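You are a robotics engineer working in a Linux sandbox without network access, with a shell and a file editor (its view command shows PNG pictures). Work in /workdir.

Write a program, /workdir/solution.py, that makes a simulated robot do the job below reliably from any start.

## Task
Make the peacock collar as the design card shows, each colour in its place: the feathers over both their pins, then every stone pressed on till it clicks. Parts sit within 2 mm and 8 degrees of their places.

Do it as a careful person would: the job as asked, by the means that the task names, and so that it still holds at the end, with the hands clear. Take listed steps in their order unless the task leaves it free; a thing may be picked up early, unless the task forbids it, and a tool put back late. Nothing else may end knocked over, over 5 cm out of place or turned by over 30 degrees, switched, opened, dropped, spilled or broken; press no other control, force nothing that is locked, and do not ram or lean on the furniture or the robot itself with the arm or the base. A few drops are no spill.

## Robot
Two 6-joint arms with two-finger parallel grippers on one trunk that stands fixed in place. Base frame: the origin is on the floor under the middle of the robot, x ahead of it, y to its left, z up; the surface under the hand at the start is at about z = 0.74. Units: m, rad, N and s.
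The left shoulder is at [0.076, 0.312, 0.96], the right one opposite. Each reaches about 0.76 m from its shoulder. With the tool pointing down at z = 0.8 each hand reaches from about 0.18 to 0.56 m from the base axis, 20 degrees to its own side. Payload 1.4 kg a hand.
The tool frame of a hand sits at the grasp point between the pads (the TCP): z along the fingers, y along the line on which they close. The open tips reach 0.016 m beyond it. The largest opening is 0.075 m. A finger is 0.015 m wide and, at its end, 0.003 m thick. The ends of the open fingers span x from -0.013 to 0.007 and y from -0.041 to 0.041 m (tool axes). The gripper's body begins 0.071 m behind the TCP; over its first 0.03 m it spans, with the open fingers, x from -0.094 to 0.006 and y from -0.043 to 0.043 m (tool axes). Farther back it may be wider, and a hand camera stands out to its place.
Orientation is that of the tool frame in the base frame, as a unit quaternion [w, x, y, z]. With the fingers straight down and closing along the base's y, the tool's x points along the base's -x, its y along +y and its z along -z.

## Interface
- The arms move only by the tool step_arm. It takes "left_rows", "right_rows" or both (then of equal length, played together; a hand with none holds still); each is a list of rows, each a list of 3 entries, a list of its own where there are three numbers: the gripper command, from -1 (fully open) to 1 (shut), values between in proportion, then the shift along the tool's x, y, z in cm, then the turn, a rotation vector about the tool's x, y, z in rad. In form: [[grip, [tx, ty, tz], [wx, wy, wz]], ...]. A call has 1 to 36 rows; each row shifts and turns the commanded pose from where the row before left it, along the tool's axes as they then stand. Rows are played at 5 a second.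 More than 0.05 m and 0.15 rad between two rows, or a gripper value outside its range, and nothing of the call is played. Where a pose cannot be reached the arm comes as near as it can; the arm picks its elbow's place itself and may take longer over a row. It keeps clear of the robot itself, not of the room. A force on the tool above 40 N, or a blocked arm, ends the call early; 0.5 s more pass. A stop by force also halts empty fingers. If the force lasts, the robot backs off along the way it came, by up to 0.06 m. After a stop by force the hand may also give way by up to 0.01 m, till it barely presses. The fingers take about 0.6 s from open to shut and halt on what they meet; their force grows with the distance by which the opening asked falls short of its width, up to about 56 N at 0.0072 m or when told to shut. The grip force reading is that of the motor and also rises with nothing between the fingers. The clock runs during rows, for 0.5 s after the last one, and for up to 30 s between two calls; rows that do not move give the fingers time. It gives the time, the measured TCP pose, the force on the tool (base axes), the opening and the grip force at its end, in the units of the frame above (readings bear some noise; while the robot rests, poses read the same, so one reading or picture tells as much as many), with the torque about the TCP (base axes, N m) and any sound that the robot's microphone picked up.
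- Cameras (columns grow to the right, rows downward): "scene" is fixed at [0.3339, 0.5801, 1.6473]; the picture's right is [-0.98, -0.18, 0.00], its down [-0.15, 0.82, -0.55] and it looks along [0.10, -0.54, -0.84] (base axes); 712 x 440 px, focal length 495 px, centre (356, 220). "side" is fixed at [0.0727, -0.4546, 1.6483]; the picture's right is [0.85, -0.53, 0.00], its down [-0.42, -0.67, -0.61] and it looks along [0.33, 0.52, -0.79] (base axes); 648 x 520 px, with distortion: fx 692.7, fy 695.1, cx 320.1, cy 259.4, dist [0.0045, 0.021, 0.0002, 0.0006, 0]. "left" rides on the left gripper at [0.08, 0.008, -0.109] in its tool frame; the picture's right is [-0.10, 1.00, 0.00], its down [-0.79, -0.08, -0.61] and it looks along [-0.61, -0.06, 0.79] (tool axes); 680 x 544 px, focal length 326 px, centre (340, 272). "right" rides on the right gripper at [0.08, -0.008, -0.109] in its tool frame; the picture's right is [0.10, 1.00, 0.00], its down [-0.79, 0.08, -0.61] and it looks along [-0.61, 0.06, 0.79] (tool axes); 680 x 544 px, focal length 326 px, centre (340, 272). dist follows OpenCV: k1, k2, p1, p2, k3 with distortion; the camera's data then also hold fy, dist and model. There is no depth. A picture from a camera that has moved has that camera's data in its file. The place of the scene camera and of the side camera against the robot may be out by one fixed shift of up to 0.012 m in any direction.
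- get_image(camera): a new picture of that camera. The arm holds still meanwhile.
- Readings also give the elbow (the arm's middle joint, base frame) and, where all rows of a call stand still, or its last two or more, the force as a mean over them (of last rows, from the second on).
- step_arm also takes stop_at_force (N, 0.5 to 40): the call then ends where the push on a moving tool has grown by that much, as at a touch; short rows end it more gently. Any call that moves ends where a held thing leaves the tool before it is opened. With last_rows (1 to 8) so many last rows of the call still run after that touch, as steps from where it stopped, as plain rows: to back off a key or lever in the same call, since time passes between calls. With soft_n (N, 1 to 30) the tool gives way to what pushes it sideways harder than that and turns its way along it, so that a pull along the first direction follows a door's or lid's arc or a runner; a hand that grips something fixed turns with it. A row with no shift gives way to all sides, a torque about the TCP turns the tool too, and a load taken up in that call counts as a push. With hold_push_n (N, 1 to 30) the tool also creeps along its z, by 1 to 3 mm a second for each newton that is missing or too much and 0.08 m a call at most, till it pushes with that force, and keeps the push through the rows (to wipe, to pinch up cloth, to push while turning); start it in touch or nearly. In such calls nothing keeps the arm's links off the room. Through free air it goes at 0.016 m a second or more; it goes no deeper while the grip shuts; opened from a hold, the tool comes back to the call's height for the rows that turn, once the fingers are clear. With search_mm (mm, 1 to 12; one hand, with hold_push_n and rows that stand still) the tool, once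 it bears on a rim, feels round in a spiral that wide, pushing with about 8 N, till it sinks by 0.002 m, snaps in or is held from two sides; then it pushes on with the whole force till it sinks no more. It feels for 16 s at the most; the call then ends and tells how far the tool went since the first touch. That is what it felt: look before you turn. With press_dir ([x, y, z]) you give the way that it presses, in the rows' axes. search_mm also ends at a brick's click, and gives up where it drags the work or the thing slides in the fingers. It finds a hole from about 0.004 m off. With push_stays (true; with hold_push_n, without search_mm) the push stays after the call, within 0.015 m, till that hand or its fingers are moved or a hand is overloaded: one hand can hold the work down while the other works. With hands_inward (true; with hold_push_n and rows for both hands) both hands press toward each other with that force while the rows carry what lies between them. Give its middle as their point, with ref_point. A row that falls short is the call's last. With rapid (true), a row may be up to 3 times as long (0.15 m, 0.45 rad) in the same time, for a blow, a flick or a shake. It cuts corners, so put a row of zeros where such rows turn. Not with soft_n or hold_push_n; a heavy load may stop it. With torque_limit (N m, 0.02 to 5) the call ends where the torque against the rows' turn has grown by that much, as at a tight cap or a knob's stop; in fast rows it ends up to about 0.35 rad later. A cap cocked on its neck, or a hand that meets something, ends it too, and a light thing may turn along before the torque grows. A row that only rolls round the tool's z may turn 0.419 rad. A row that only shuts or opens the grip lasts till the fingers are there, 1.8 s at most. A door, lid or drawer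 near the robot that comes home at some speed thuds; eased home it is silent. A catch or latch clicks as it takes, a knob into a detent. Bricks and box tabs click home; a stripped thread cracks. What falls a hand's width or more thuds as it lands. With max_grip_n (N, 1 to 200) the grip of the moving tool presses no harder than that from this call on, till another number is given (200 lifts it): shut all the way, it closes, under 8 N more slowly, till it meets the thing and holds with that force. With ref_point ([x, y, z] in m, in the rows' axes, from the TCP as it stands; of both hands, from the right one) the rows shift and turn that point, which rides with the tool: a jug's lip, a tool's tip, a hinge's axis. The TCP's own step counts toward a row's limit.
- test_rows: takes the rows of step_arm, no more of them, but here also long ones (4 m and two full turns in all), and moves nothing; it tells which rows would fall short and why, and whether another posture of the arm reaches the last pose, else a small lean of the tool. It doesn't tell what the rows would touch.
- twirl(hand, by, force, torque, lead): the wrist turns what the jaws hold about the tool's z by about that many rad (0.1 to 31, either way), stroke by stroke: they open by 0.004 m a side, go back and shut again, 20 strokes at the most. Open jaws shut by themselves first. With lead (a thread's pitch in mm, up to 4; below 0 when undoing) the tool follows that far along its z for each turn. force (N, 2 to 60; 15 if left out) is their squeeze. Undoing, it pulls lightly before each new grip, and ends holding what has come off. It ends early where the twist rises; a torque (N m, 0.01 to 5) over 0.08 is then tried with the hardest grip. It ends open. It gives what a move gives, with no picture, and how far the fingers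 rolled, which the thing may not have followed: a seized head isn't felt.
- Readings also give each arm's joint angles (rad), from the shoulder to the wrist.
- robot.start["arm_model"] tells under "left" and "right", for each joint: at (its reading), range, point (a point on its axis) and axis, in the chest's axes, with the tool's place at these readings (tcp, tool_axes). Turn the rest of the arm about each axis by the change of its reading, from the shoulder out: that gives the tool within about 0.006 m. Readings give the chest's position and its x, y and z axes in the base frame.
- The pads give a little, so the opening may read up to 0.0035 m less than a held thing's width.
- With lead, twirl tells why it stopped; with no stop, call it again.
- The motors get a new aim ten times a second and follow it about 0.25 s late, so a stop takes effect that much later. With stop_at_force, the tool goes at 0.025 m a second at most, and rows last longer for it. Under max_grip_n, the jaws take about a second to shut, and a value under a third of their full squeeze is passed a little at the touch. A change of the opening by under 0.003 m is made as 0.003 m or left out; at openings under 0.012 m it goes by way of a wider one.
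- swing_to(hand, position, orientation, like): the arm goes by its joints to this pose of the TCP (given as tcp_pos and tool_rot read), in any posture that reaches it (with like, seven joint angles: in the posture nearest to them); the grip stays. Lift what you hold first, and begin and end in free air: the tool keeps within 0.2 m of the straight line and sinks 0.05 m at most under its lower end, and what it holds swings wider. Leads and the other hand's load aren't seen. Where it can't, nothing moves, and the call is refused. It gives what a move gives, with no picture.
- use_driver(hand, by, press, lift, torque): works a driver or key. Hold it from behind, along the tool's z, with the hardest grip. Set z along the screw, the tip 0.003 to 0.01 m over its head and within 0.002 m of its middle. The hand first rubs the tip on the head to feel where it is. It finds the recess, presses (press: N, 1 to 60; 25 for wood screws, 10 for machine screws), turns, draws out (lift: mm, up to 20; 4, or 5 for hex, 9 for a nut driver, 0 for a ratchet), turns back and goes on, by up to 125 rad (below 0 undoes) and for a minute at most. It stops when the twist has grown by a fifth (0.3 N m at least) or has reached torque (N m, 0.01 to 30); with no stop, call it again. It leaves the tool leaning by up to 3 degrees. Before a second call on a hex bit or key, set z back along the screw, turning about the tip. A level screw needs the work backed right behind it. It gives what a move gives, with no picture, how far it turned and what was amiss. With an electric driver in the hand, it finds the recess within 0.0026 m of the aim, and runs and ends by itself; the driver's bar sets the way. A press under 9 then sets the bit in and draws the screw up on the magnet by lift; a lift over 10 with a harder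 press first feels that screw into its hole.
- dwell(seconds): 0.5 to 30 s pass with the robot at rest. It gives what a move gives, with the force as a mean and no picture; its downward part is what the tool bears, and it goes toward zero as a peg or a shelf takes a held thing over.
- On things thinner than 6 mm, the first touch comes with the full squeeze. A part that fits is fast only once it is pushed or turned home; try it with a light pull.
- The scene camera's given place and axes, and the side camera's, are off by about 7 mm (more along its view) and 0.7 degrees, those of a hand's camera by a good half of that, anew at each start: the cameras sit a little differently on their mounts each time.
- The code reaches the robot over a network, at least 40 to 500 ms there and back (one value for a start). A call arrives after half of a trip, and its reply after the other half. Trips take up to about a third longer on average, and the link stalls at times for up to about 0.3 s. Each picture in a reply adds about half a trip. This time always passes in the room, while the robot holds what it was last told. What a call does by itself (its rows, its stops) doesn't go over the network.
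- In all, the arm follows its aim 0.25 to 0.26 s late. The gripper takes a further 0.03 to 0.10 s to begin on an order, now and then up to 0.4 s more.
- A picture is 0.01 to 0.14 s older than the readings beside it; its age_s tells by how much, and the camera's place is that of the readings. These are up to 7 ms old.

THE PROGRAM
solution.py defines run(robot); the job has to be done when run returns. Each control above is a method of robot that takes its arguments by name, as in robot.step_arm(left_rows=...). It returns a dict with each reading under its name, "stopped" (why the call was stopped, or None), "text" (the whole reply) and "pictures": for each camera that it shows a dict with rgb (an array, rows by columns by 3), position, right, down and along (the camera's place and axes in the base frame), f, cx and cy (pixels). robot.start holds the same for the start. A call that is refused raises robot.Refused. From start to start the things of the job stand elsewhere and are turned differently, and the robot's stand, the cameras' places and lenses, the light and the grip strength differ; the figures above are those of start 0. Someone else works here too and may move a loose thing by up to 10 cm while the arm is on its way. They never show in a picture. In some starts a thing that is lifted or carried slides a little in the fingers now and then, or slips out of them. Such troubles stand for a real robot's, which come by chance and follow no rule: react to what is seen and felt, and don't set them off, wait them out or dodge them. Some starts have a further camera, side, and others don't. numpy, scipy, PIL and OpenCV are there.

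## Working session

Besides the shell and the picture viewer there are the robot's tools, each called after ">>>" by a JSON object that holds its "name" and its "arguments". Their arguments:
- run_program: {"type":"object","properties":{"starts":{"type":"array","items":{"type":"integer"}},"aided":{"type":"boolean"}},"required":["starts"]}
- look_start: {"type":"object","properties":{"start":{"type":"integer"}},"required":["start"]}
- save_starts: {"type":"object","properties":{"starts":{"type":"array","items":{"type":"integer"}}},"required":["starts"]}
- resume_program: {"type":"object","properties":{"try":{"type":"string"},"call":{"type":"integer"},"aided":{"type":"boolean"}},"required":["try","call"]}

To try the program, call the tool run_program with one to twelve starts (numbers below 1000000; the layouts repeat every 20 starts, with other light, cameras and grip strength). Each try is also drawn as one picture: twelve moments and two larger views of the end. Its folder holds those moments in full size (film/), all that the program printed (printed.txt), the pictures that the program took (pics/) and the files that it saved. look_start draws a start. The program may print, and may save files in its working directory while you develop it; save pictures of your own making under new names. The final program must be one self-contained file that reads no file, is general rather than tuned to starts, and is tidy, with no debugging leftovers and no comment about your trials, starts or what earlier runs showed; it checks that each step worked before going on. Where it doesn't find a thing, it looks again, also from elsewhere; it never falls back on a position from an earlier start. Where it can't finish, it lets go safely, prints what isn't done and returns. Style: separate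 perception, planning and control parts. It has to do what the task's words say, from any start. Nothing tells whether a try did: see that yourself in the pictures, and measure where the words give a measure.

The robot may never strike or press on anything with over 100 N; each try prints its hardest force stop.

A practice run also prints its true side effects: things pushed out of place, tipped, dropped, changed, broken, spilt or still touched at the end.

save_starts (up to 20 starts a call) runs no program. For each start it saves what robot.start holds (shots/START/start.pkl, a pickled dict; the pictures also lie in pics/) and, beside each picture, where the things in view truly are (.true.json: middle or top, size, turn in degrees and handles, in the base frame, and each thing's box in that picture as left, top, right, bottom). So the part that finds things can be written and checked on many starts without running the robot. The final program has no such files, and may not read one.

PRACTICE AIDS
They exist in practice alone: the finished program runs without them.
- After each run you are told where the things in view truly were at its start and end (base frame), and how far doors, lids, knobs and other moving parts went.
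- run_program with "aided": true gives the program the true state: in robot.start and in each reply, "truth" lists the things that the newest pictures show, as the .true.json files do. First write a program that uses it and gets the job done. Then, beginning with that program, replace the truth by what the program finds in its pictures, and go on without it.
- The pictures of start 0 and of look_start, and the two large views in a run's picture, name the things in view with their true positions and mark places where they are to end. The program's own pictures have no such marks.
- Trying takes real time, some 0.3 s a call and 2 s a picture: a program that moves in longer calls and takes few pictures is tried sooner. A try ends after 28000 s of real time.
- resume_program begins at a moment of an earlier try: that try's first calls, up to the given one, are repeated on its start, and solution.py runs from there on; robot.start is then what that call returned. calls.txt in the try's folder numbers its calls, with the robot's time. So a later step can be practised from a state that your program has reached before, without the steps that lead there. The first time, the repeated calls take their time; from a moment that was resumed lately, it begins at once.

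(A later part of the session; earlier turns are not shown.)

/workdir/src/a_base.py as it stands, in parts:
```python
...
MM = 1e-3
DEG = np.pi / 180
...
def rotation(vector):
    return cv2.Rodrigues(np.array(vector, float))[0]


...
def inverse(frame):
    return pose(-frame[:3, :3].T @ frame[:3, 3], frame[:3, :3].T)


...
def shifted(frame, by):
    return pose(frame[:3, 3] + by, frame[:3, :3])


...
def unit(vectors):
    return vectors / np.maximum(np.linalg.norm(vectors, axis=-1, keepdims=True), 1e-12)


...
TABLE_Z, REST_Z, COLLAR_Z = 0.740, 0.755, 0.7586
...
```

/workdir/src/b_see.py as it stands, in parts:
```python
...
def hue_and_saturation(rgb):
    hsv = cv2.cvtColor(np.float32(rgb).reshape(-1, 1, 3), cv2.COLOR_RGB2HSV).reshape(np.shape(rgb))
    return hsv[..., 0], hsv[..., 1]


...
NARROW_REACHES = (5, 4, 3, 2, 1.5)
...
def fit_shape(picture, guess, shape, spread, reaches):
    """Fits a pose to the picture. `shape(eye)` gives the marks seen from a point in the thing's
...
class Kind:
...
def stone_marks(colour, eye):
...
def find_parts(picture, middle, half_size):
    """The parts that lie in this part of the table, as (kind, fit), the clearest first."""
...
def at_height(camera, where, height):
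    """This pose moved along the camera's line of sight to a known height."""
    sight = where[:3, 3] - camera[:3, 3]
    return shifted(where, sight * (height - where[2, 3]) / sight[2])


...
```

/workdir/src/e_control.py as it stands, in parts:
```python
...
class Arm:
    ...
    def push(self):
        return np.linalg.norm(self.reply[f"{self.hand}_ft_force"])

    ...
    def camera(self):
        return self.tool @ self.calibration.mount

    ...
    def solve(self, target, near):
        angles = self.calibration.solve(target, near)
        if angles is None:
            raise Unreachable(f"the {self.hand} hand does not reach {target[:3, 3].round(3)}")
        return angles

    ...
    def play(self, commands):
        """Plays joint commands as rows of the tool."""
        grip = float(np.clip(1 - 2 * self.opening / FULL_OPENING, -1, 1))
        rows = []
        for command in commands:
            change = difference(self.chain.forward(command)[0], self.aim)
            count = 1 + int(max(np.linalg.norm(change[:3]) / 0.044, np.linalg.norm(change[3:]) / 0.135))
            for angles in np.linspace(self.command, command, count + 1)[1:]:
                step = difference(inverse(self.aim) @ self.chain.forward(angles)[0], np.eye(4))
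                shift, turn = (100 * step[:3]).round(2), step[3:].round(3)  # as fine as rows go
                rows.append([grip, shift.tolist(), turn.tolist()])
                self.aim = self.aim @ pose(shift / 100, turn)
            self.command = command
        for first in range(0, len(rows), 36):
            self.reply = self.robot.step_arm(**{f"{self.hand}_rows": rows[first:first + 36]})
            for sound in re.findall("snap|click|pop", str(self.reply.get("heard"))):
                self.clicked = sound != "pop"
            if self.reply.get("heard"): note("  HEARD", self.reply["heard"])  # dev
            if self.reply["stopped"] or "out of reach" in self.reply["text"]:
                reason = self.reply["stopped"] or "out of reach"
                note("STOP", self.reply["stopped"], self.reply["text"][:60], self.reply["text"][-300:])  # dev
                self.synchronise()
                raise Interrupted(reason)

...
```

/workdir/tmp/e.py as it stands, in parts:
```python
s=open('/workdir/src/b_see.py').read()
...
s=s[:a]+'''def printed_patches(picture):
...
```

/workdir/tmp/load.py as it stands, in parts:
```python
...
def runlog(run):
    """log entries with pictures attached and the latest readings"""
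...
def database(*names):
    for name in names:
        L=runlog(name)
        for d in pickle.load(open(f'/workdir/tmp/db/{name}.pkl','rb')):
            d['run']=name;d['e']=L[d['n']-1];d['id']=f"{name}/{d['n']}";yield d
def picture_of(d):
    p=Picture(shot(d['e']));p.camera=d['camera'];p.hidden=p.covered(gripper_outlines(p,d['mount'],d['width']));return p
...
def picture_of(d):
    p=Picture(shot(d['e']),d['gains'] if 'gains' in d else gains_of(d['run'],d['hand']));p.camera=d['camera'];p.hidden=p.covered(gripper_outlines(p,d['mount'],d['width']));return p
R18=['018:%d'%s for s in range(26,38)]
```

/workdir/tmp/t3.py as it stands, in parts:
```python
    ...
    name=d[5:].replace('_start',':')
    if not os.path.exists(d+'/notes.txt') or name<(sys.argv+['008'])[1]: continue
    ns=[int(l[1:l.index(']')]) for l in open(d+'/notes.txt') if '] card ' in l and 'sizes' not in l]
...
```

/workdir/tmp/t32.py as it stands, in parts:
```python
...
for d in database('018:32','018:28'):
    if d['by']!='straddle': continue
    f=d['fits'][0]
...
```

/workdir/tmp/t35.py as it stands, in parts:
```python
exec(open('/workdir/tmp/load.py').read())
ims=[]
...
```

View /workdir/tmp/a.png

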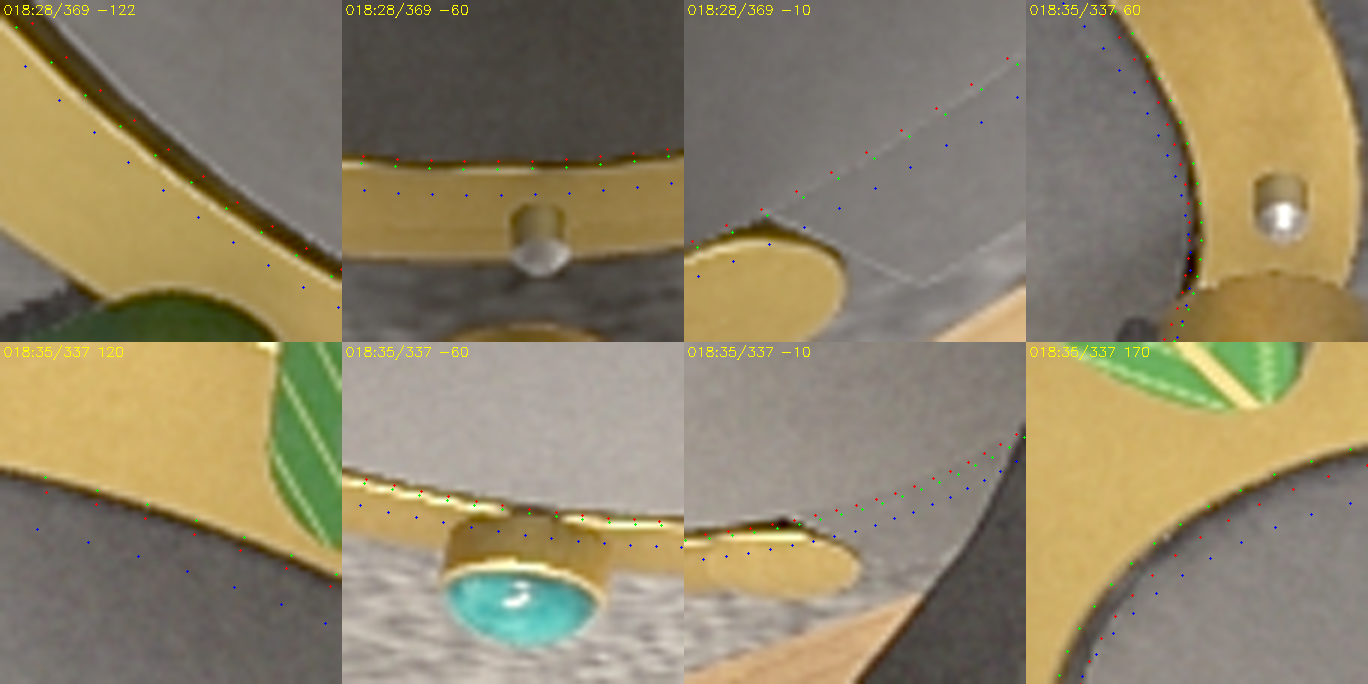

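```bash
cd /workdir; cat > tmp/t36.py <<'E'
exec(open('/workdir/tmp/load.py').read())
rows=[]
for name in R18:
    L=runlog(name);ds=list(database(name));notes=open('runs/'+name.replace(':','_start')+'/notes.txt').read().split('\n')
    pre=None
    for i,d in enumerate(ds):
        if d['by']=='straddle': pre=d
        k=L[d['n']-1].get('keep',{})
        if 'off' not in k or 'stone' not in k['kind']: continue
        # snapped right after?
        j=d['n'];snap=None
        while j<len(L) and L[j]['name']=='step_arm':
            if 'snap' in str(L[j]['r'].get('heard')): snap=np.linalg.norm(L[j]['r'][d['hand']+'_ft_force']);nsn=j-d['n'];break
            j+=1
        if snap is None: continue
        off=k['off'];fs=[f for f in d['fits'] if f['seen'] is not None]
        if not fs: continue
        seen=fs[0]['seen'];cam=off@inverse(seen)  # camera in seat frame (approx)
        sight=unit(off[:3,3]-cam[:3,3]);o=off[:3,3]
        depth=(o[2]-1*MM)/sight[2];o2=o-depth*sight
        p=picture_of(d);kind=Kind(*fs[0]['kind'])
        true=shifted(seen,-depth*unit(seen[:3,3]))
        free=fit_shape(p,seen,lambda eye:stone_marks(kind.colour,eye),np.r_[8*MM,8*MM,8*MM,1*DEG,1*DEG,1e-5],NARROW_REACHES)
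        e_held=np.linalg.norm(free.seen[:3,3])-np.linalg.norm(true[:3,3])
        f=[f for f in pre['fits'] if f['seen'] is not None][0];p=picture_of(pre)
        free2=fit_shape(p,f['seen'],lambda eye:stone_marks(kind.colour,eye),np.r_[8*MM,8*MM,8*MM,1*DEG,1*DEG,1e-5],NARROW_REACHES)
        e_pre=np.linalg.norm(free2.seen[:3,3])-np.linalg.norm(true[:3,3])
        e_guess=(np.linalg.norm(at_height(p.camera,p.camera@f['seen'],pre['collar'][2,3]+REST_Z-COLLAR_Z)[:3,3]-p.camera[:3,3]))-np.linalg.norm(true[:3,3])
        rows.append(dict(id=d['id'],hand=d['hand'],col=kind.colour,th=np.arccos(-sight[2])/DEG,o=o/MM,depth=depth/MM,o2=o2/MM,held=e_held/MM,pre=e_pre/MM,rest=e_guess/MM,snap=snap,nsn=nsn,share=free.share,sp=free2.share))
pickle.dump(rows,open('tmp/depth.pkl','wb'))
for c in ('orange','green','blue','teal'):
    r=[x for x in rows if x['col']==c];print(c,len(r))
    for k in ('th','depth','held','pre','rest','share','sp'): a=np.array([x[k] for x in r]);print('   ',k,a.mean().round(2),a.std().round(2),a.min().round(1),a.max().round(1))
    a=np.array([x['o2'] for x in r]);print('    o2',a.mean(0),a.std(0))
print(np.percentile([x['snap'] for x in rows],[0,50,90,100]),np.bincount([x['nsn'] for x in rows]))
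for x in rows:
    if x['col']=='teal': print(x['id'],x['hand'],round(x['th']),x['o'],x['o2'],np.array([x[k] for k in ('depth','held','pre','rest','share','sp','snap')]))
E
python3 tmp/t36.py
```

```text
orange 44
    th 37.67 1.3 35.8 43.1
    depth -0.08 0.64 -1.4 1.3
    held 0.9 1.74 -2.3 3.7
    pre -0.61 0.68 -2.2 0.8
    rest -0.53 0.73 -2.0 1.4
    share 0.95 0.04 0.8 1.0
    sp 0.98 0.02 0.9 1.0
    o2 [0.54 0.09 1.  ] [0.29 0.36 0.  ]
green 10
    th 38.52 0.98 36.6 40.2
    depth 0.27 0.71 -1.0 1.5
    held 1.49 1.5 -2.0 3.6
    pre 0.03 0.64 -1.1 1.0
    rest -0.83 0.43 -1.7 -0.0
    share 0.92 0.05 0.8 1.0
    sp 0.97 0.03 0.9 1.0
    o2 [0.44 0.1  1.  ] [0.24 0.32 0.  ]
blue 44
    th 38.18 0.97 36.5 41.2
    depth 0.02 0.76 -0.9 2.7
    held -0.63 1.21 -3.1 2.0
    pre -0.29 0.64 -1.4 1.5
    rest -0.48 0.68 -1.9 1.2
    share 0.96 0.04 0.9 1.0
    sp 1.0 0.01 1.0 1.0
    o2 [0.51 0.03 1.  ] [0.34 0.38 0.  ]
teal 21
    th 41.94 5.31 36.3 52.9
    depth -0.11 1.23 -2.8 1.6
    held -0.15 1.14 -2.2 1.6
    pre 0.06 1.37 -3.2 2.1
    rest -0.52 4.79 -5.1 20.0
    share 0.89 0.05 0.8 1.0
    sp 0.97 0.06 0.7 1.0
    o2 [1.13 0.04 1.  ] [1.02 0.52 0.  ]
[ 8.08 16.1  17.96 23.04] [ 11 105   3]
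018:26/228 right 38 [1.17 0.04 0.68] [0.91 0.01 1.  ] [ 0.41  0.43  0.99 -0.76  0.85  1.   16.81]
018:26/325 left 36 [1.15 0.14 1.26] [1.34 0.13 1.  ] [-0.33 -1.3  -1.21 -1.46  0.97  1.   15.91]
018:27/231 right 44 [ 0.69 -0.09  1.22] [ 0.9  -0.07  1.  ] [-0.31 -1.23 -0.75 -1.11  0.78  1.   17.3 ]
018:27/348 left 38 [ 1.21 -0.48  0.42] [ 0.76 -0.45  1.  ] [ 0.73  0.83  0.5  -0.01  0.85  1.   16.67]
018:28/243 right 38 [0.6  0.27 0.46] [0.18 0.26 1.  ] [ 0.68  1.65 -0.45 -1.12  0.88  1.   14.11]
018:29/229 right 38 [0.58 0.29 0.55] [0.23 0.26 1.  ] [ 0.57 -0.65  0.4  -0.96  0.83  1.   14.72]
018:29/336 left 51 [ 1.23 -0.08  0.43] [ 0.53 -0.    1.  ] [ 0.91  1.16  1.04 -0.92  0.95  1.   15.46]
018:30/256 right 39 [ 1.37  0.19 -0.28] [0.34 0.12 1.  ] [ 1.64 -0.66  2.11 -0.71  0.94  0.95 17.92]
018:30/361 left 37 [2.52 0.54 2.59] [3.73 0.43 1.  ] [-2.   -2.15 -2.48 -3.61  0.89  1.   13.21]
018:31/242 right 41 [1.02 0.5  0.06] [0.21 0.44 1.  ] [ 1.24  0.05  1.38 -1.48  0.84  0.98 13.39]
018:31/343 left 48 [1.71 1.29 2.47] [3.36 1.17 1.  ] [-2.21 -0.97 -2.16 -4.93  0.92  0.97  9.57]
018:33/241 right 38 [0.79 0.3  0.45] [0.36 0.24 1.  ] [ 0.7   1.1   1.8  -1.37  0.92  0.98 16.6 ]
018:33/342 left 51 [ 1.06 -1.53  2.76] [ 3.2  -1.68  1.  ] [-2.78 -2.19 -3.18 -5.12  0.9   1.    9.68]
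018:34/242 right 41 [0.95 0.28 1.04] [0.98 0.28 1.  ] [-0.06 -1.13  0.37 -0.78  0.9   1.   15.87]
018:34/341 left 43 [1.29 0.18 0.76] [1.06 0.2  1.  ] [ 0.33  0.39  0.92 -0.28  0.87  0.97 11.55]
018:35/238 right 44 [0.1  0.33 1.23] [0.32 0.33 1.  ] [-0.33  1.13  1.18 -2.06  0.8   1.   15.21]
018:35/455 left 53 [-0.91 -0.4   2.5 ] [ 1.07 -0.57  1.  ] [-2.49  1.1  -0.14 20.03  0.91  0.73 14.96]
018:36/232 right 37 [ 1.19 -0.04  1.1 ] [ 1.26 -0.03  1.  ] [-0.12 -1.41  1.18 -1.16  0.86  0.93 15.  ]
018:36/337 left 38 [ 1.34 -0.47  0.2 ] [ 0.71 -0.43  1.  ] [ 1.02  0.41 -0.2  -0.33  0.97  1.    8.08]
018:37/236 right 38 [1.04 0.26 0.46] [0.63 0.22 1.  ] [ 0.68 -0.62  0.42 -0.99  0.84  1.   15.93]
018:37/336 left 50 [ 1.1  -0.04  1.42] [ 1.59 -0.09  1.  ] [-0.65  0.95 -0.48 -1.72  0.95  0.97 16.23]
```

```bash
cd /workdir; cat > tmp/t37.py <<'E'
exec(open('/workdir/tmp/load.py').read())
import collections
R=collections.defaultdict(list)
for d in database(*R18):
    if d['by']!='view': continue
    for f in d['fits']:
        if 'sits' in f['by'] and f['kind'][0]=='stone' and f['seen'] is not None:
            seat=f['guess'];off=inverse(seat)@f['seen'];cam=inverse(seat)
            o=at_height(cam,off,0)[:3,3];a=np.arctan2(-cam[1,3],-cam[0,3]);o=rotation((0,0,-a))@o
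            col=d['collars'][-1]['seen'];s=(inverse(col)@seat)[:3,3]
            R[f['kind'][1],round(np.arctan2(s[1],s[0])/DEG)].append(np.r_[o[:2]/MM,np.arctan2(np.hypot(*cam[:2,3]),cam[2,3])/DEG,np.linalg.norm(cam[:3,3])*1000,off[2,3]/MM])
for k,v in sorted(R.items()): print(k,len(v),np.mean(v,0),np.std(v,0))
out=pickle.load(open('tmp/col.pkl','rb'))
st=[x for x in out if x['kind']=='stone' and 'sits' not in x['by'] and x['share']>0.72]
for x in st:
    x['bh']=hue_and_saturation(x['b'][None]) if x['b'] is not None else None
odd=[x for x in st if x['tilt']>4 or abs(x['w'][2]-0.755)>0.012 or x['col']=='purple' or x['bh'] is None or not 28<x['bh'][0][0]<50]
for x in odd: print(x['id'],x['col'],round(x['share'],2),x['w']*1000,round(x['tilt']),round(x['obl'],2),x['bh'] and np.round(x['bh'],2).ravel())
g=[x for x in st if x['bh'] is not None and not any(x is y for y in odd)]
print(len(g),np.percentile([x['bh'][0][0] for x in g],[0,1,50,99,100]),np.percentile([x['bh'][1][0] for x in g],[0,1,50,99,100]),np.percentile([x['obl'] for x in g],[0,1,50]))
E
python3 tmp/t37.py
```

```text
('blue', -156) 12 [  0.35   0.01  22.94 222.72   0.15] [0.29 0.11 7.11 7.66 0.67]
('blue', -112) 11 [  0.77   0.04  39.19 262.27  -1.65] [0.22 0.08 6.12 2.88 0.43]
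('blue', 112) 11 [  0.76  -0.01  39.3  262.63  -1.34] [0.17 0.09 6.06 2.2  0.81]
('blue', 156) 11 [  0.31  -0.02  23.3  221.43   0.54] [0.15 0.11 7.3  6.11 0.48]
('green', -180) 5 [  0.35   0.05  17.5  218.64  -1.68] [ 0.38  0.18  8.7  12.99  1.2 ]
('green', 180) 7 [  0.16  -0.01  18.02 214.28  -0.6 ] [0.11 0.18 8.13 6.73 0.41]
('orange', -134) 11 [  0.52   0.01  31.67 238.77  -0.14] [0.21 0.1  6.57 3.38 1.12]
('orange', -90) 11 [  1.15   0.14  44.93 287.33  -2.75] [0.24 0.11 5.76 6.03 0.33]
('orange', 90) 11 [  1.02  -0.09  45.01 287.68  -1.93] [0.16 0.09 5.72 5.63 0.44]
('orange', 134) 11 [  0.51  -0.01  31.81 239.07   0.42] [0.19 0.14 6.49 3.11 1.22]
('teal', -58) 10 [  0.85  -0.09  44.95 298.3   -1.37] [0.22 0.12 5.94 7.82 0.7 ]
('teal', 58) 16 [  1.3   -0.06  43.94 260.89  -0.59] [ 0.69  0.26  7.42 47.99  0.84]
018:26/13 teal 1.0 [ 359.51 -274.28  742.8 ] 1 0.31 [34.69  0.51]
018:26/56 green 0.77 [365.1  239.15 753.78] 9 0.56 [37.54  0.71]
018:26/83 teal 0.83 [ 421.22 -212.75  766.91] 3 1.5 [173.15   0.53]
018:26/218 orange 0.92 [ 394.23 -123.32  763.61] 1 1.13 [22.8   0.71]
018:26/218 blue 1.0 [ 352.44 -118.64  766.37] 1 1.1 [54.37  0.88]
018:27/26 blue 1.0 [331.27 302.   752.72] 1 0.19 [25.57  0.36]
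018:27/256 orange 0.98 [418.6  188.12 762.41] 1 1.17 [25.78  0.69]
018:27/288 orange 1.0 [423.99 187.34 758.98] 1 1.47 [24.62  0.71]
018:28/30 green 0.93 [369.91 155.76 749.96] 0 0.64 [50.04  0.66]
018:28/97 teal 0.86 [ 408.36 -325.14  766.95] 5 1.3 [166.86   0.54]
018:28/231 orange 0.88 [ 390.07 -226.21  764.08] 1 0.83 [22.79  0.69]
018:28/231 blue 1.0 [ 348.34 -220.97  767.33] 0 0.77 [58.08  0.9 ]
018:28/378 orange 1.0 [ 403.14 -224.47  765.9 ] 1 1.88 [24.77  0.72]
018:28/378 orange 1.0 [ 321.51 -193.34  769.59] 0 1.03 None
018:28/378 blue 0.98 [ 358.19 -215.75  768.28] 0 1.47 [52.35  0.93]
018:28/395 orange 1.0 [ 322.33 -193.47  769.22] 0 1.1 None
018:28/395 orange 1.0 [404.06  -0.29 763.34] 1 2.59 [25.27  0.72]
018:28/395 orange 1.0 [407.02   2.26 761.82] 0 2.6 [25.34  0.72]
018:28/395 teal 0.85 [351.64 -59.86 754.37] 13 2.83 [94.56  0.22]
018:28/395 blue 1.0 [ 359.17 -215.92  768.07] 0 1.53 [50.15  0.93]
018:28/397 orange 0.81 [322.1  -38.6  762.54] 1 1.19 [54.03  0.75]
018:28/397 blue 0.97 [ 301.88 -170.9   759.33] 0 2.65 [52.84  0.77]
018:28/397 blue 0.95 [356.18 -15.28 762.72] 1 1.26 [58.11  0.89]
018:29/15 orange 1.0 [ 312.38 -424.93  763.18] 5 0.61 [37.19  0.64]
018:29/28 teal 0.88 [491.61 290.55 759.76] 27 0.53 [136.28   0.26]
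018:29/43 green 1.0 [411.13 182.55 752.58] 0 0.09 None
018:29/69 blue 1.0 [413.6  133.3  754.26] 0 0.09 None
018:29/135 teal 1.0 [ 367.46 -331.85  754.53] 0 0.07 None
018:29/219 orange 0.95 [ 433.58 -168.9   763.75] 1 1.05 [21.89  0.7 ]
018:29/219 blue 0.98 [ 391.61 -163.43  766.22] 0 0.97 [59.9   0.88]
018:29/288 orange 1.0 [453.77  35.34 756.56] 0 1.5 [23.88  0.7 ]
018:30/85 purple 0.81 [ 447.16 -274.8   767.01] 41 0.35 [347.55   0.23]
018:30/126 orange 1.0 [ 360.68 -373.37  757.15] 0 0.08 None
018:32/13 blue 1.0 [ 461.55 -309.06  750.63] 0 0.24 None
018:32/30 orange 1.0 [460.57 264.94 756.33] 0 0.52 None
018:32/35 orange 1.0 [460.52 263.77 755.98] 0 0.47 None
018:32/40 orange 1.0 [459.21 264.17 756.09] 0 0.49 None
018:32/45 orange 1.0 [459.06 264.25 756.28] 0 0.47 None
018:32/50 orange 1.0 [459.32 264.07 756.3 ] 0 0.49 None
018:32/55 orange 1.0 [459.6  263.85 756.42] 0 0.48 None
018:32/60 orange 1.0 [459.36 263.82 756.22] 0 0.48 None
018:32/116 teal 0.86 [ 578.13 -250.65  770.16] 4 1.37 [168.65   0.52]
018:32/188 blue 1.0 [ 515.86 -354.64  756.12] 0 0.67 None
018:33/15 teal 1.0 [ 406.62 -322.45  741.17] 1 0.26 [34.42  0.5 ]
018:33/47 green 1.0 [388.37 208.1  755.69] 0 0.06 None
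018:33/79 blue 1.0 [384.33 158.22 756.51] 0 0.07 None
018:33/297 orange 0.76 [428.35 112.6  763.64] 40 201.93 [27.99  0.61]
018:34/132 orange 1.0 [ 391.5  -385.05  759.51] 1 0.06 None
018:35/43 orange 0.75 [607.51 247.02 759.28] 36 18.92 [29.86  0.6 ]
018:35/89 teal 0.85 [ 507.13 -213.53  768.2 ] 2 1.49 [165.87   0.49]
018:35/89 purple 0.88 [ 520.41 -260.6   759.53] 7 1.37 [303.99   0.39]
018:35/228 orange 0.95 [ 510.95 -119.47  759.89] 0 1.67 [25.06  0.67]
018:35/228 blue 0.98 [ 464.99 -117.68  764.19] 0 1.5 [52.75  0.86]
018:35/263 purple 0.75 [507.12  95.09 750.55] 20 3.07 [283.01   0.54]
018:35/382 orange 0.8 [444.7   56.65 757.02] 1 0.97 [55.88  0.67]
018:35/382 blue 0.97 [417.97  21.28 760.41] 0 0.88 [57.54  0.84]
018:35/382 blue 0.86 [480.6   81.06 757.1 ] 0 1.14 [60.97  0.78]
018:35/384 orange 0.97 [ 522.92 -131.19  755.32] 1 1.18 [27.74  0.76]
018:35/384 orange 0.88 [439.48 -96.5  762.96] 1 0.82 [50.77  0.7 ]
018:35/384 orange 0.95 [434.58  59.94 764.93] 1 0.49 [59.91  0.63]
018:35/384 orange 0.98 [516.89  94.48 755.52] 0 0.9 [24.86  0.71]
018:35/384 blue 0.98 [ 477.21 -120.79  759.69] 0 1.03 [55.85  0.84]
018:35/384 blue 0.97 [414.51 -62.93 763.42] 1 0.63 [53.63  0.89]
018:35/384 blue 1.0 [411.56  25.64 765.59] 0 0.39 [59.07  0.82]
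018:35/384 blue 1.0 [470.85  83.97 761.35] 0 0.71 [54.87  0.81]
018:35/386 orange 1.0 [507.58  90.21 764.15] 2 0.56 [23.1   0.67]
018:35/425 orange 0.83 [444.77  58.13 755.84] 0 0.96 [65.81  0.57]
018:35/425 blue 0.98 [418.68  22.62 758.79] 0 0.86 [54.45  0.88]
018:35/427 orange 0.98 [ 521.55 -132.08  754.81] 1 1.16 [27.53  0.76]
018:35/427 orange 0.88 [438.06 -97.1  762.7 ] 1 0.81 [57.99  0.65]
018:35/427 orange 0.95 [432.86  59.27 765.78] 1 0.48 [65.65  0.56]
018:35/427 orange 0.97 [514.42  93.46 756.45] 0 0.88 [19.52  0.62]
018:35/427 green 0.95 [403.05 -19.83 762.34] 0 0.44 [22.07  0.48]
018:35/427 blue 1.0 [ 475.45 -121.14  759.86] 0 1.01 [51.59  0.86]
018:35/427 blue 0.97 [413.04 -63.24 763.76] 0 0.62 [50.68  0.89]
018:35/427 blue 0.98 [410.23  24.99 765.67] 0 0.38 [52.7   0.84]
018:35/427 blue 1.0 [470.06  83.48 760.6 ] 0 0.68 [54.96  0.82]
018:35/429 orange 1.0 [507.83  90.72 764.1 ] 2 0.56 [19.95  0.64]
018:35/429 teal 0.85 [540.86  42.69 760.36] 23 0.43 [31.8   0.88]
018:36/13 teal 1.0 [ 312.08 -222.63  746.64] 1 0.14 None
018:36/47 green 1.0 [346.36 289.64 754.3 ] 0 0.07 None
018:36/91 teal 0.81 [ 373.86 -156.97  769.38] 4 1.38 [169.37   0.5 ]
018:36/91 purple 0.81 [ 397.72 -202.78  756.91] 9 1.2 [289.47   0.38]
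018:36/257 orange 1.0 [409.24 139.34 758.89] 1 1.32 [26.64  0.73]
018:37/15 orange 0.8 [ 344.43 -414.12  751.72] 7 0.35 [34.71  0.69]
018:37/95 teal 0.8 [ 476.07 -273.39  766.86] 3 1.39 [166.84   0.55]
018:37/108 blue 1.0 [ 400.06 -369.02  755.18] 0 0.08 None
018:37/149 teal 1.0 [ 405.52 -323.32  755.02] 0 0.07 None
699 [28.68 30.87 37.21 42.75 49.75] [0.27 0.43 0.7  0.79 0.91] [0.09 0.18 0.62]
```

```bash
cd /workdir; cat > tmp/t38.py <<'E'
exec(open('/workdir/tmp/load.py').read())
import collections
R=collections.defaultdict(list)
for name in R18:
    obs=[]
    for d in database(name):
        if d['by']!='view' or d['n']>32 or not d['collars'] or d['collars'][-1]['seen'] is None: continue
        col=d['collars'][-1]['seen'];p=picture_of(d);p.camera=d['collar']@inverse(col)
        for kind,fit in find_parts(p,d['collar'][:2,3],(0.2,0.42)):
            if fit.share<0.9: continue
            T=inverse(col)@fit.seen;c=inverse(col)[:3,3];obs.append((kind,T[:3,3],c))
    used=set()
    for i,(k,x,c) in enumerate(obs):
        if i in used: continue
        g=[j for j,o in enumerate(obs) if o[0]==k and np.linalg.norm(o[1][:2]-x[:2])<0.02];used|=set(g)
        if len(g)<3: continue
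        A=np.zeros((3,3));b=np.zeros(3)
        for j in g:
            u=unit(obs[j][1]-obs[j][2]);P=np.eye(3)-np.outer(u,u);A+=P;b+=P@obs[j][2]
        if np.linalg.inv(A)[2,2]<12: R[k.name,k.colour].append((np.linalg.solve(A,b)[2]+COLLAR_Z-REST_Z)/MM)
for k,v in sorted(R.items()): print(k,len(v),np.mean(v).round(2),np.median(v).round(2),np.std(v).round(2))
E
python3 tmp/t38.py
```

```text
('feather', 'green') 34 -0.2 -0.2 0.15
('feather', 'purple') 20 -0.33 -0.18 0.34
('feather', 'teal') 12 -0.17 -0.18 0.05
('stone', 'blue') 11 0.26 0.26 0.05
('stone', 'green') 3 0.19 0.18 0.04
('stone', 'teal') 3 0.43 0.4 0.05
```

```bash
cd /workdir; cat > tmp/t39.py <<'E'
import re,glob,sys,numpy as np
np.set_printoptions(suppress=True,precision=1,linewidth=200)
for f in sorted(sum([glob.glob(f'runs/{r}_start*/notes.txt') for r in sys.argv[1:]],[])):
    for l in open(f):
        if '== ' in l and 'try' in l: cur=l.strip()[:70]
        if '  held' in l:
            a=[np.array(eval(x)) for x in re.findall(r'array\((\[.*?\])\)',l)]
            if not a or np.abs(a[-1][:3]).max()>1.5 or np.abs(a[-1][3:]).max()>4 or len(a)<2: print(f[5:-10],cur,l.strip().replace('array','')[:150])
        if 'before grip' in l:
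            a=re.findall(r'\[([^\]]*)\]',l);v=np.array(a[2].split(),float)
            if np.abs(v[:3]).max()>3 or np.abs(v[3:]).max()>3: print(f[5:-10],cur,l.strip())
E
python3 tmp/t39.py 018
```

```text
018_start26 [28] == left purple feather on ray 1 try 1 from [455.6 288.3 754.5] [36]   held None (1.0, 92, ([ 2.4, -0. ,  3.1,  0. ,  0.1, -0.2]))
018_start26 [41] == left green feather on ray 2 try 1 from [452.9 234.6 754.2] [49]   held (1.0, 92, ([ 1.6, -0.1,  1.4,  0.2, -0.3, -1.1])) (1.0, 92, ([ 1.1, -0. ,  1.9,  0.3,  0.1, -1.1]))
018_start26 [299] == left green stone on ray 5 try 1 from [364.8 239.5 755.1] [309]   held (0.97, 36, ([ 0.7, -0.1,  0.1,  0.1,  0.1, -0. ])) None
018_start26 [315] == left teal stone on the band's left stud try 2 from [344.3 336 [323]   held (0.92, 35, ([ 1.9, -0.2,  0.2,  0. , -1.1, -0. ])) (0.94, 34, ([ 2. , -0.2,  0.2,  0. , -2. ,  0. ]))
018_start26 [315] == left teal stone on the band's left stud try 2 from [344.3 336 [325]   held (0.95, 35, ([ 2. , -0.1,  0.2,  0. , -1.3, -0. ])) (0.94, 34, ([ 2.1, -0.1,  0.2,  0. , -2.4, -0. ]))
018_start27 [154] == right blue stone on ray 6 try 1 from [ 259.6 -196.7  754.5] [164]   held (0.75, 27, ([ 1.8,  0.1,  0.1, -0.1, -0.6, -0. ])) (0.83, 30, ([ 1.9,  0.1,  0.1, -0.1, -1.6,  0. ]))
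018_start27 [154] == right blue stone on ray 6 try 1 from [ 259.6 -196.7  754.5] [166]   held (0.94, 34, ([ 1.9,  0.1,  0.1, -0.1, -0.8,  0. ])) (0.97, 35, ([ 2. ,  0.1,  0.2, -0.1, -1.9, -0. ]))
018_start27 [221] == right teal stone on the band's right stud try 1 from [ 311.   [229]   held (0.92, 34, ([ 0.9,  0.1,  0.2, -0. , -2.3, -0. ])) (0.95, 35, ([ 1.2,  0.2,  0.2, -0.1, -4.5, -0. ]))
018_start27 [221] == right teal stone on the band's right stud try 1 from [ 311.   [231]   held (0.75, 27, ([ 1. ,  0.1,  0.2, -0. , -1.5, -0. ])) (0.89, 33, ([ 1.4,  0.2,  0.2, -0.1, -4.6, -0. ]))
018_start27 [302] == left green stone on ray 5 try 1 from [384.4 352.4 754.6] [312]   held (0.92, 33, ([ 1.7, -0.2,  0.2,  0.1, -0.2,  0. ])) (0.92, 33, ([ 1.7, -0.2,  0.2,  0.1, -0.7,  0. ]))
018_start27 [302] == left green stone on ray 5 try 1 from [384.4 352.4 754.6] [314]   held (0.95, 35, ([ 1.8, -0.1,  0.1,  0.1,  0.2, -0. ])) (0.92, 34, ([ 1.8, -0.1,  0.1,  0.1,  0.4,  0. ]))
018_start27 [302] == left green stone on ray 5 try 1 from [384.4 352.4 754.6] [322]   held (0.86, 32, ([ 1.8, -0.1,  0.2,  0.1, -0.5, -0. ])) (0.89, 33, ([ 1.9, -0.1,  0.2,  0.1, -0.8,  0. ]))
018_start28 [45] == left green feather on ray 2 try 1 from [447.8 147.5 752.3] [53]   held (1.0, 92, ([ 1.4, -0.1,  1.5,  0.5, -0.4, -1.2])) (1.0, 92, ([ 0.9, -0. ,  2.1,  0.5, -0.1, -1.2]))
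018_start28 [108] == right green feather on ray 6 try 1 from [ 441.4 -427.2  753.1 [116]   held (1.0, 92, ([ 0.5,  0.1,  1.1,  0. , -0.1, -0.5])) (1.0, 92, ([ 0. ,  0. ,  1.6, -0. ,  0.2, -0.4]))
018_start28 [229] == right teal stone on the band's left stud try 1 from [ 408.1 - [241]   held (0.97, 33, ([ 2. ,  0.1, -0. , -0. ,  0.3,  0. ])) (0.97, 33, ([ 2. ,  0.1, -0. , -0. ,  0.4,  0. ]))
018_start28 [229] == right teal stone on the band's left stud try 1 from [ 408.1 - [243]   held (0.85, 29, ([ 1.9,  0. , -0. , -0. ,  0.8,  0. ])) (0.88, 30, ([ 1.8,  0. , -0.1, -0. ,  1.7,  0. ]))
018_start28 [266] == left blue stone on ray 2 try 1 from [358.2 107.2 754.4] [276]   held (0.86, 31, ([ 1.4, -0. ,  0.2,  0. , -1.8,  0. ])) (0.97, 35, ([ 1.6, -0.1,  0.3,  0. , -3.8,  0. ]))
018_start28 [282] == left orange stone on ray 3 try 1 from [310.4 206.5 758.9] [292]   held (0.83, 30, ([ 1.7,  0.1,  0. , -0. , -0.4, -0. ])) (0.83, 30, ([ 1.7,  0. , -0. , -0. , -0.8, -0. ]))
018_start28 [282] == left orange stone on ray 3 try 1 from [310.4 206.5 758.9] [294]   held (0.83, 29, ([ 1.7, -0. ,  0.1, -0. , -0.8,  0. ])) (0.86, 30, ([ 1.8, -0. ,  0.1, -0. , -1.6, -0. ]))
018_start28 [361] == left teal stone on the band's right stud try 6 from [346.6 25 [371]   held (0.57, 25, ([ 0.1, -0.1,  0.1,  0. , -2.4,  0. ])) (0.77, 33, ([ 0.8,  0. ,  0.2, -0. , -6.2, -0. ]))
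018_start28 [378] == left teal stone on the band's right stud try 7 from [349.5 25 [386]   held (0.77, 30, ([-0.1, -0. , -0.2,  0. , -1.5,  0. ])) (0.85, 33, ([ 0.2,  0. ,  0.1,  0. , -5.4,  0. ]))
018_start28 [378] == left teal stone on the band's right stud try 7 from [349.5 25 [388]   held (0.69, 27, ([-0.8,  0. ,  0. ,  0. , -2.2, -0. ])) (0.87, 34, ([-0.1, -0. ,  0.2, -0. , -5.4, -0. ]))
018_start29 [28] == left purple feather on ray 1 try 1 from [497.1 237.8 754.6] [36]   held (0.99, 91, ([ 1.3, -0.1,  1.2,  0. , -0.4,  1.7])) (1.0, 91, ([ 0.8, -0.1,  1.7,  0.1, -0.1,  1.7]))
018_start29 [107] == right teal feather on ray 7 try 1 from [ 452.2 -270.5  753.7] [115]   held (1.0, 92, ([ 1. ,  0.1,  1.1, -0.4, -0.3,  0.3])) (1.0, 92, ([ 0.5,  0.1,  1.6, -0.5,  0.1,  0.3]))
018_start29 [201] == right orange stone on ray 9 try 1 from [ 369.2 -427.1  756. ] [209]   held (0.97, 35, ([ 2.7,  0.1,  0. , -0.1, -0.4,  0. ])) (0.95, 35, ([ 2.8,  0.1,  0. , -0.1, -1. ,  0. ]))
018_start29 [201] == right orange stone on ray 9 try 1 from [ 369.2 -427.1  756. ] [211]   held None (0.92, 33, ([ 2.9,  0.1,  0. , -0. , -1.4,  0. ]))
018_start29 [217] == right teal stone on the band's right stud try 1 from [ 430.   [227]   held (0.71, 27, ([ 1.8,  0. ,  0. , -0. , -1. ,  0. ])) (0.76, 29, ([ 2. ,  0. ,  0.1, -0. , -2.4,  0. ]))
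018_start29 [217] == right teal stone on the band's right stud try 1 from [ 430.   [229]   held (0.81, 29, ([ 1.6,  0.1,  0.1, -0. , -0.5, -0. ])) (0.81, 29, ([ 1.8,  0.1,  0.1, -0. , -1.3, -0. ]))
018_start29 [236] == left orange stone on ray 1 try 1 from [408.6 230.7 756.8] [244]   held (0.94, 34, ([ 1.6, -0.1, -0. ,  0. , -1.1,  0. ])) (0.94, 34, ([ 1.8, -0.1,  0. ,  0. , -2.5, -0. ]))
018_start29 [236] == left orange stone on ray 1 try 1 from [408.6 230.7 756.8] [246]   held (0.97, 35, ([ 1.7, -0.1, -0.1,  0. , -1. , -0. ])) (0.97, 35, ([ 1.8, -0.1, -0.1,  0. , -2. , -0. ]))
018_start29 [252] == left blue stone on ray 2 try 1 from [413.5 133.9 753.9] [260]   held (0.89, 32, ([ 1.9, -0.2,  0.1,  0. ,  0.2,  0. ])) (0.86, 31, ([ 1.9, -0.2,  0.1,  0. ,  0.3,  0. ]))
018_start29 [252] == left blue stone on ray 2 try 1 from [413.5 133.9 753.9] [262]   held (0.97, 35, ([ 1.9, -0.2,  0.3,  0.1, -0.3,  0. ])) (0.97, 35, ([ 2. , -0.2,  0.3,  0.1, -0.6,  0. ]))
018_start30 [124] == right green feather on ray 8 try 1 from [ 446.4 -384.6  753.9 [132]   held (1.0, 92, ([ 2. ,  0.1,  1.4,  0.3,  0.1, -1. ])) (1.0, 92, ([ 1.3,  0.1,  2.2,  0.2,  0.6, -0.9]))
018_start30 [154] == right blue stone on ray 6 try 1 from [ 315.7 -273.2  754.2] [166]   held (0.78, 29, ([ 1.7,  0.2,  0.1, -0. ,  0.6,  0. ])) (0.76, 28, ([ 1.6,  0.2,  0.1, -0. ,  1.7, -0. ]))
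018_start30 [154] == right blue stone on ray 6 try 1 from [ 315.7 -273.2  754.2] [174]   held None (0.63, 22, ([ 4.1,  0.1, -0.1, -0. ,  1.5,  0. ]))
018_start30 [208] == right blue stone on ray 8 try 1 from [ 365.1 -324.   754.2] [216]   held None (0.73, 27, ([ 3.8, -0.1, -0. ,  0. ,  0.4, -0. ]))
018_start30 [208] == right blue stone on ray 8 try 1 from [ 365.1 -324.   754.2] [218]   held None (0.86, 32, ([ 4.1, -0.1,  0.3,  0.1, -2.7,  0. ]))
018_start30 [208] == right blue stone on ray 8 try 1 from [ 365.1 -324.   754.2] [223]   held None (0.69, 27, ([ 4. ,  0.2,  0.1, -0.1,  0.2, -0. ]))
018_start30 [244] == right teal stone on the band's right stud try 1 from [ 368.6  [256]   held (0.92, 33, ([ 1.7,  0.1,  0.2, -0.1, -0.3, -0. ])) (0.92, 33, ([ 1.7,  0.1,  0.2, -0.1, -0.7, -0. ]))
018_start30 [333] == left green stone on ray 5 try 1 from [339.4 251.3 754.8] [343]   held (0.83, 30, ([ 1.3,  0. , -0. ,  0. , -0. , -0. ])) None
018_start30 [349] == left teal stone on the band's left stud try 1 from [321.9 349 [359]   held (0.94, 33, ([ 1.5, -0.1,  0.1,  0. , -1.1, -0. ])) (0.92, 33, ([ 1.6, -0.1,  0.1,  0. , -2.1,  0. ]))
018_start30 [349] == left teal stone on the band's left stud try 1 from [321.9 349 [361]   held (0.86, 31, ([ 1.5, -0.1,  0.1,  0. , -0.7,  0. ])) (0.89, 32, ([ 1.6, -0. ,  0.1,  0. , -1.4,  0. ]))
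018_start31 [73] == left green feather on ray 4 try 1 from [500.1 176.  753.9] [81]   held (1.0, 92, ([ 1.2, -0.1,  1.7, -0.6, -0.5,  0.7])) (1.0, 92, ([ 0.6, -0. ,  2.3, -0.5, -0.1,  0.7]))
018_start31 [249] == left orange stone on ray 1 try 1 from [412.4 275.2 758.1] [257]   held (0.92, 35, ([ 2.3, -0.1, -0. ,  0. , -1. , -0. ])) (0.9, 35, ([ 2.5, -0.1,  0. ,  0. , -1.9, -0. ]))
018_start31 [249] == left orange stone on ray 1 try 1 from [412.4 275.2 758.1] [259]   held (0.95, 37, ([ 2.4, -0. , -0. , -0. , -0.8,  0. ])) (0.95, 37, ([ 2.5, -0.1, -0. ,  0. , -1.6,  0. ]))
018_start31 [313] == left green stone on ray 5 try 1 from [412.5 227.5 754. ] [323]   held (0.82, 31, ([ 1.9, -0.2, -0. ,  0.1,  0.4, -0. ])) (0.82, 31, ([ 1.9, -0.2, -0.1,  0.1,  0.9, -0. ]))
018_start31 [313] == left green stone on ray 5 try 1 from [412.5 227.5 754. ] [325]   held (0.89, 34, ([ 2. , -0.1,  0. ,  0. , -0. , -0. ])) (0.89, 34, ([ 2.1, -0.1,  0. ,  0. , -0.1, -0. ]))
018_start32 [100] == left green feather on ray 4 try 1 from [552.2 169.3 752.4] [108]   held (1.0, 92, ([ 1.3, -0.1,  2.3, -0. , -0.4, -0.8])) (1.0, 92, ([ 0.1,  0. ,  3.2,  0.1,  0.1, -0.9]))
018_start33 [104] == right green feather on ray 6 try 1 from [ 495.3 -363.4  750.6 [112]   held (0.99, 90, ([ 1. ,  0.3,  1.1,  0.4, -0.3, -0.9])) (1.0, 90, ([ 0.5,  0.2,  1.7,  0.3,  0.1, -0.9]))
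018_start33 [130] == right green feather on ray 8 try 1 from [ 493.3 -414.6  751.4 [138]   held (0.99, 91, ([ 2.1,  0.2,  1.5,  0.3, -0.4, -1.5])) (1.0, 91, ([ 1.5,  0.1,  2.1,  0.2,  0.1, -1.4]))
018_start33 [168] == right blue stone on ray 6 try 1 from [ 349.9 -321.2  752.7] [178]   held (0.78, 29, ([ 1.5,  0.2,  0.2, -0. , -0.4, -0. ])) (0.81, 30, ([ 1.6,  0.2,  0.2, -0. , -1.2, -0. ]))
018_start33 [215] == right orange stone on ray 9 try 1 from [ 405.4 -415.4  754.1] [223]   held (0.94, 34, ([ 2.6,  0.1,  0.1, -0. , -0.6, -0. ])) (0.94, 34, ([ 2.7,  0.1,  0.1, -0. , -1.4, -0. ]))
018_start33 [215] == right orange stone on ray 9 try 1 from [ 405.4 -415.4  754.1] [225]   held None (0.92, 34, ([ 2.7,  0.2,  0.1, -0. , -0.9, -0. ]))
018_start35 [54] == left teal feather on ray 3 try 1 from [516.5 363.5 754.7] [62]   held None (1.0, 89, ([ 2.1, -0. ,  3.9,  0.4,  0.1, -0.6]))
018_start35 [228] == right teal stone on the band's right stud try 1 from [ 440.2  [236]   held None (0.78, 29, ([ 1.1, -0. ,  0.1, -0. , -6.9,  0. ]))
018_start35 [228] == right teal stone on the band's right stud try 1 from [ 440.2  [238]   held (0.84, 32, ([ 0. ,  0.1, -0. , -0. , -1.9, -0. ])) (0.89, 34, ([ 0.4,  0.1, -0. , -0.1, -4.4, -0. ]))
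018_start35 [327] == left teal stone on the band's left stud try 2 from [406.9 340 [331]   before grip 1.0 59 [-3.1  0.4  0.6] [ 2.8 -1.  -1.6 -1.2 -4.5 -0. ]
018_start35 [384] == left teal stone on the band's left stud try 3 from [551.5  39 [396]   held (0.82, 31, ([ 2.5, -0.4,  0.4,  0.2, -0.2,  0. ])) (0.87, 33, ([ 2.8, -0.4,  0.5,  0.2, -1.6,  0. ]))
018_start35 [384] == left teal stone on the band's left stud try 3 from [551.5  39 [398]   held (0.79, 30, ([ 3.2, -0.3,  0.3,  0.1, -1. ,  0. ])) (0.84, 32, ([ 3.5, -0.3,  0.3,  0.1, -2.4, -0. ]))
018_start35 [384] == left teal stone on the band's left stud try 3 from [551.5  39 [406]   held None None
018_start36 [305] == left green stone on ray 5 try 1 from [346.1 289.6 754. ] [315]   held (0.76, 28, ([ 2.8, -0. ,  0. ,  0. ,  0. , -0. ])) (0.76, 28, ([ 2.9, -0. , -0. ,  0. , -0. , -0. ]))
018_start36 [305] == left green stone on ray 5 try 1 from [346.1 289.6 754. ] [317]   held None (0.95, 37, ([ 2.9, -0. , -0. ,  0. ,  0.2, -0. ]))
018_start36 [323] == left teal stone on the band's left stud try 1 from [320.  384 [335]   held (0.89, 32, ([ 1.5, -0. ,  0.1, -0. , -0.8,  0. ])) (0.91, 32, ([ 1.7, -0. ,  0. , -0. , -1.9,  0. ]))
018_start36 [323] == left teal stone on the band's left stud try 1 from [320.  384 [337]   held (1.0, 35, ([ 1.6, -0.1,  0.1, -0. , -1.6, -0. ])) (0.92, 33, ([ 1.8, -0.1,  0.1, -0. , -3.1,  0. ]))
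018_start37 [106] == right green feather on ray 6 try 1 from [ 487.9 -379.4  754.3 [114]   held (1.0, 92, ([ 1.2,  0.1,  1.2,  0. , -0.3, -0.8])) (1.0, 92, ([ 0.6,  0. ,  1.9, -0.1,  0.1, -0.7]))
018_start37 [134] == right green feather on ray 8 try 1 from [ 481.7 -430.2  754.1 [142]   held (1.0, 92, ([ 1.1,  0.1,  1.3, -0.3, -0.4,  0.2])) (1.0, 92, ([ 0.5,  0.1,  1.9, -0.4,  0. ,  0.3]))
018_start37 [226] == right teal stone on the band's right stud try 1 from [ 404.5  [234]   held (0.79, 30, ([ 2. ,  0.2,  0. , -0.1, -0.4, -0. ])) (0.76, 28, ([ 2.2,  0.1,  0. , -0.1, -1.5,  0. ]))
018_start37 [226] == right teal stone on the band's right stud try 1 from [ 404.5  [236]   held (0.82, 31, ([ 1.9,  0.2,  0.1, -0. , -0.1,  0. ])) (0.82, 31, ([ 1.9,  0.2,  0.1, -0.1, -0.4,  0. ]))
018_start37 [292] == left blue stone on ray 4 try 1 from [330.1 153.5 754.6] [300]   held (0.89, 31, ([ 1.7, -0.1, -0. ,  0.1, -0.3, -0. ])) (0.88, 30, ([ 1.8, -0.1, -0. ,  0.1, -0.6, -0. ]))
018_start37 [292] == left blue stone on ray 4 try 1 from [330.1 153.5 754.6] [302]   held (1.0, 34, ([ 1.8, -0.1,  0.1,  0. , -0.9,  0. ])) (1.0, 34, ([ 1.9, -0.1,  0.1,  0. , -1.6,  0. ]))
```

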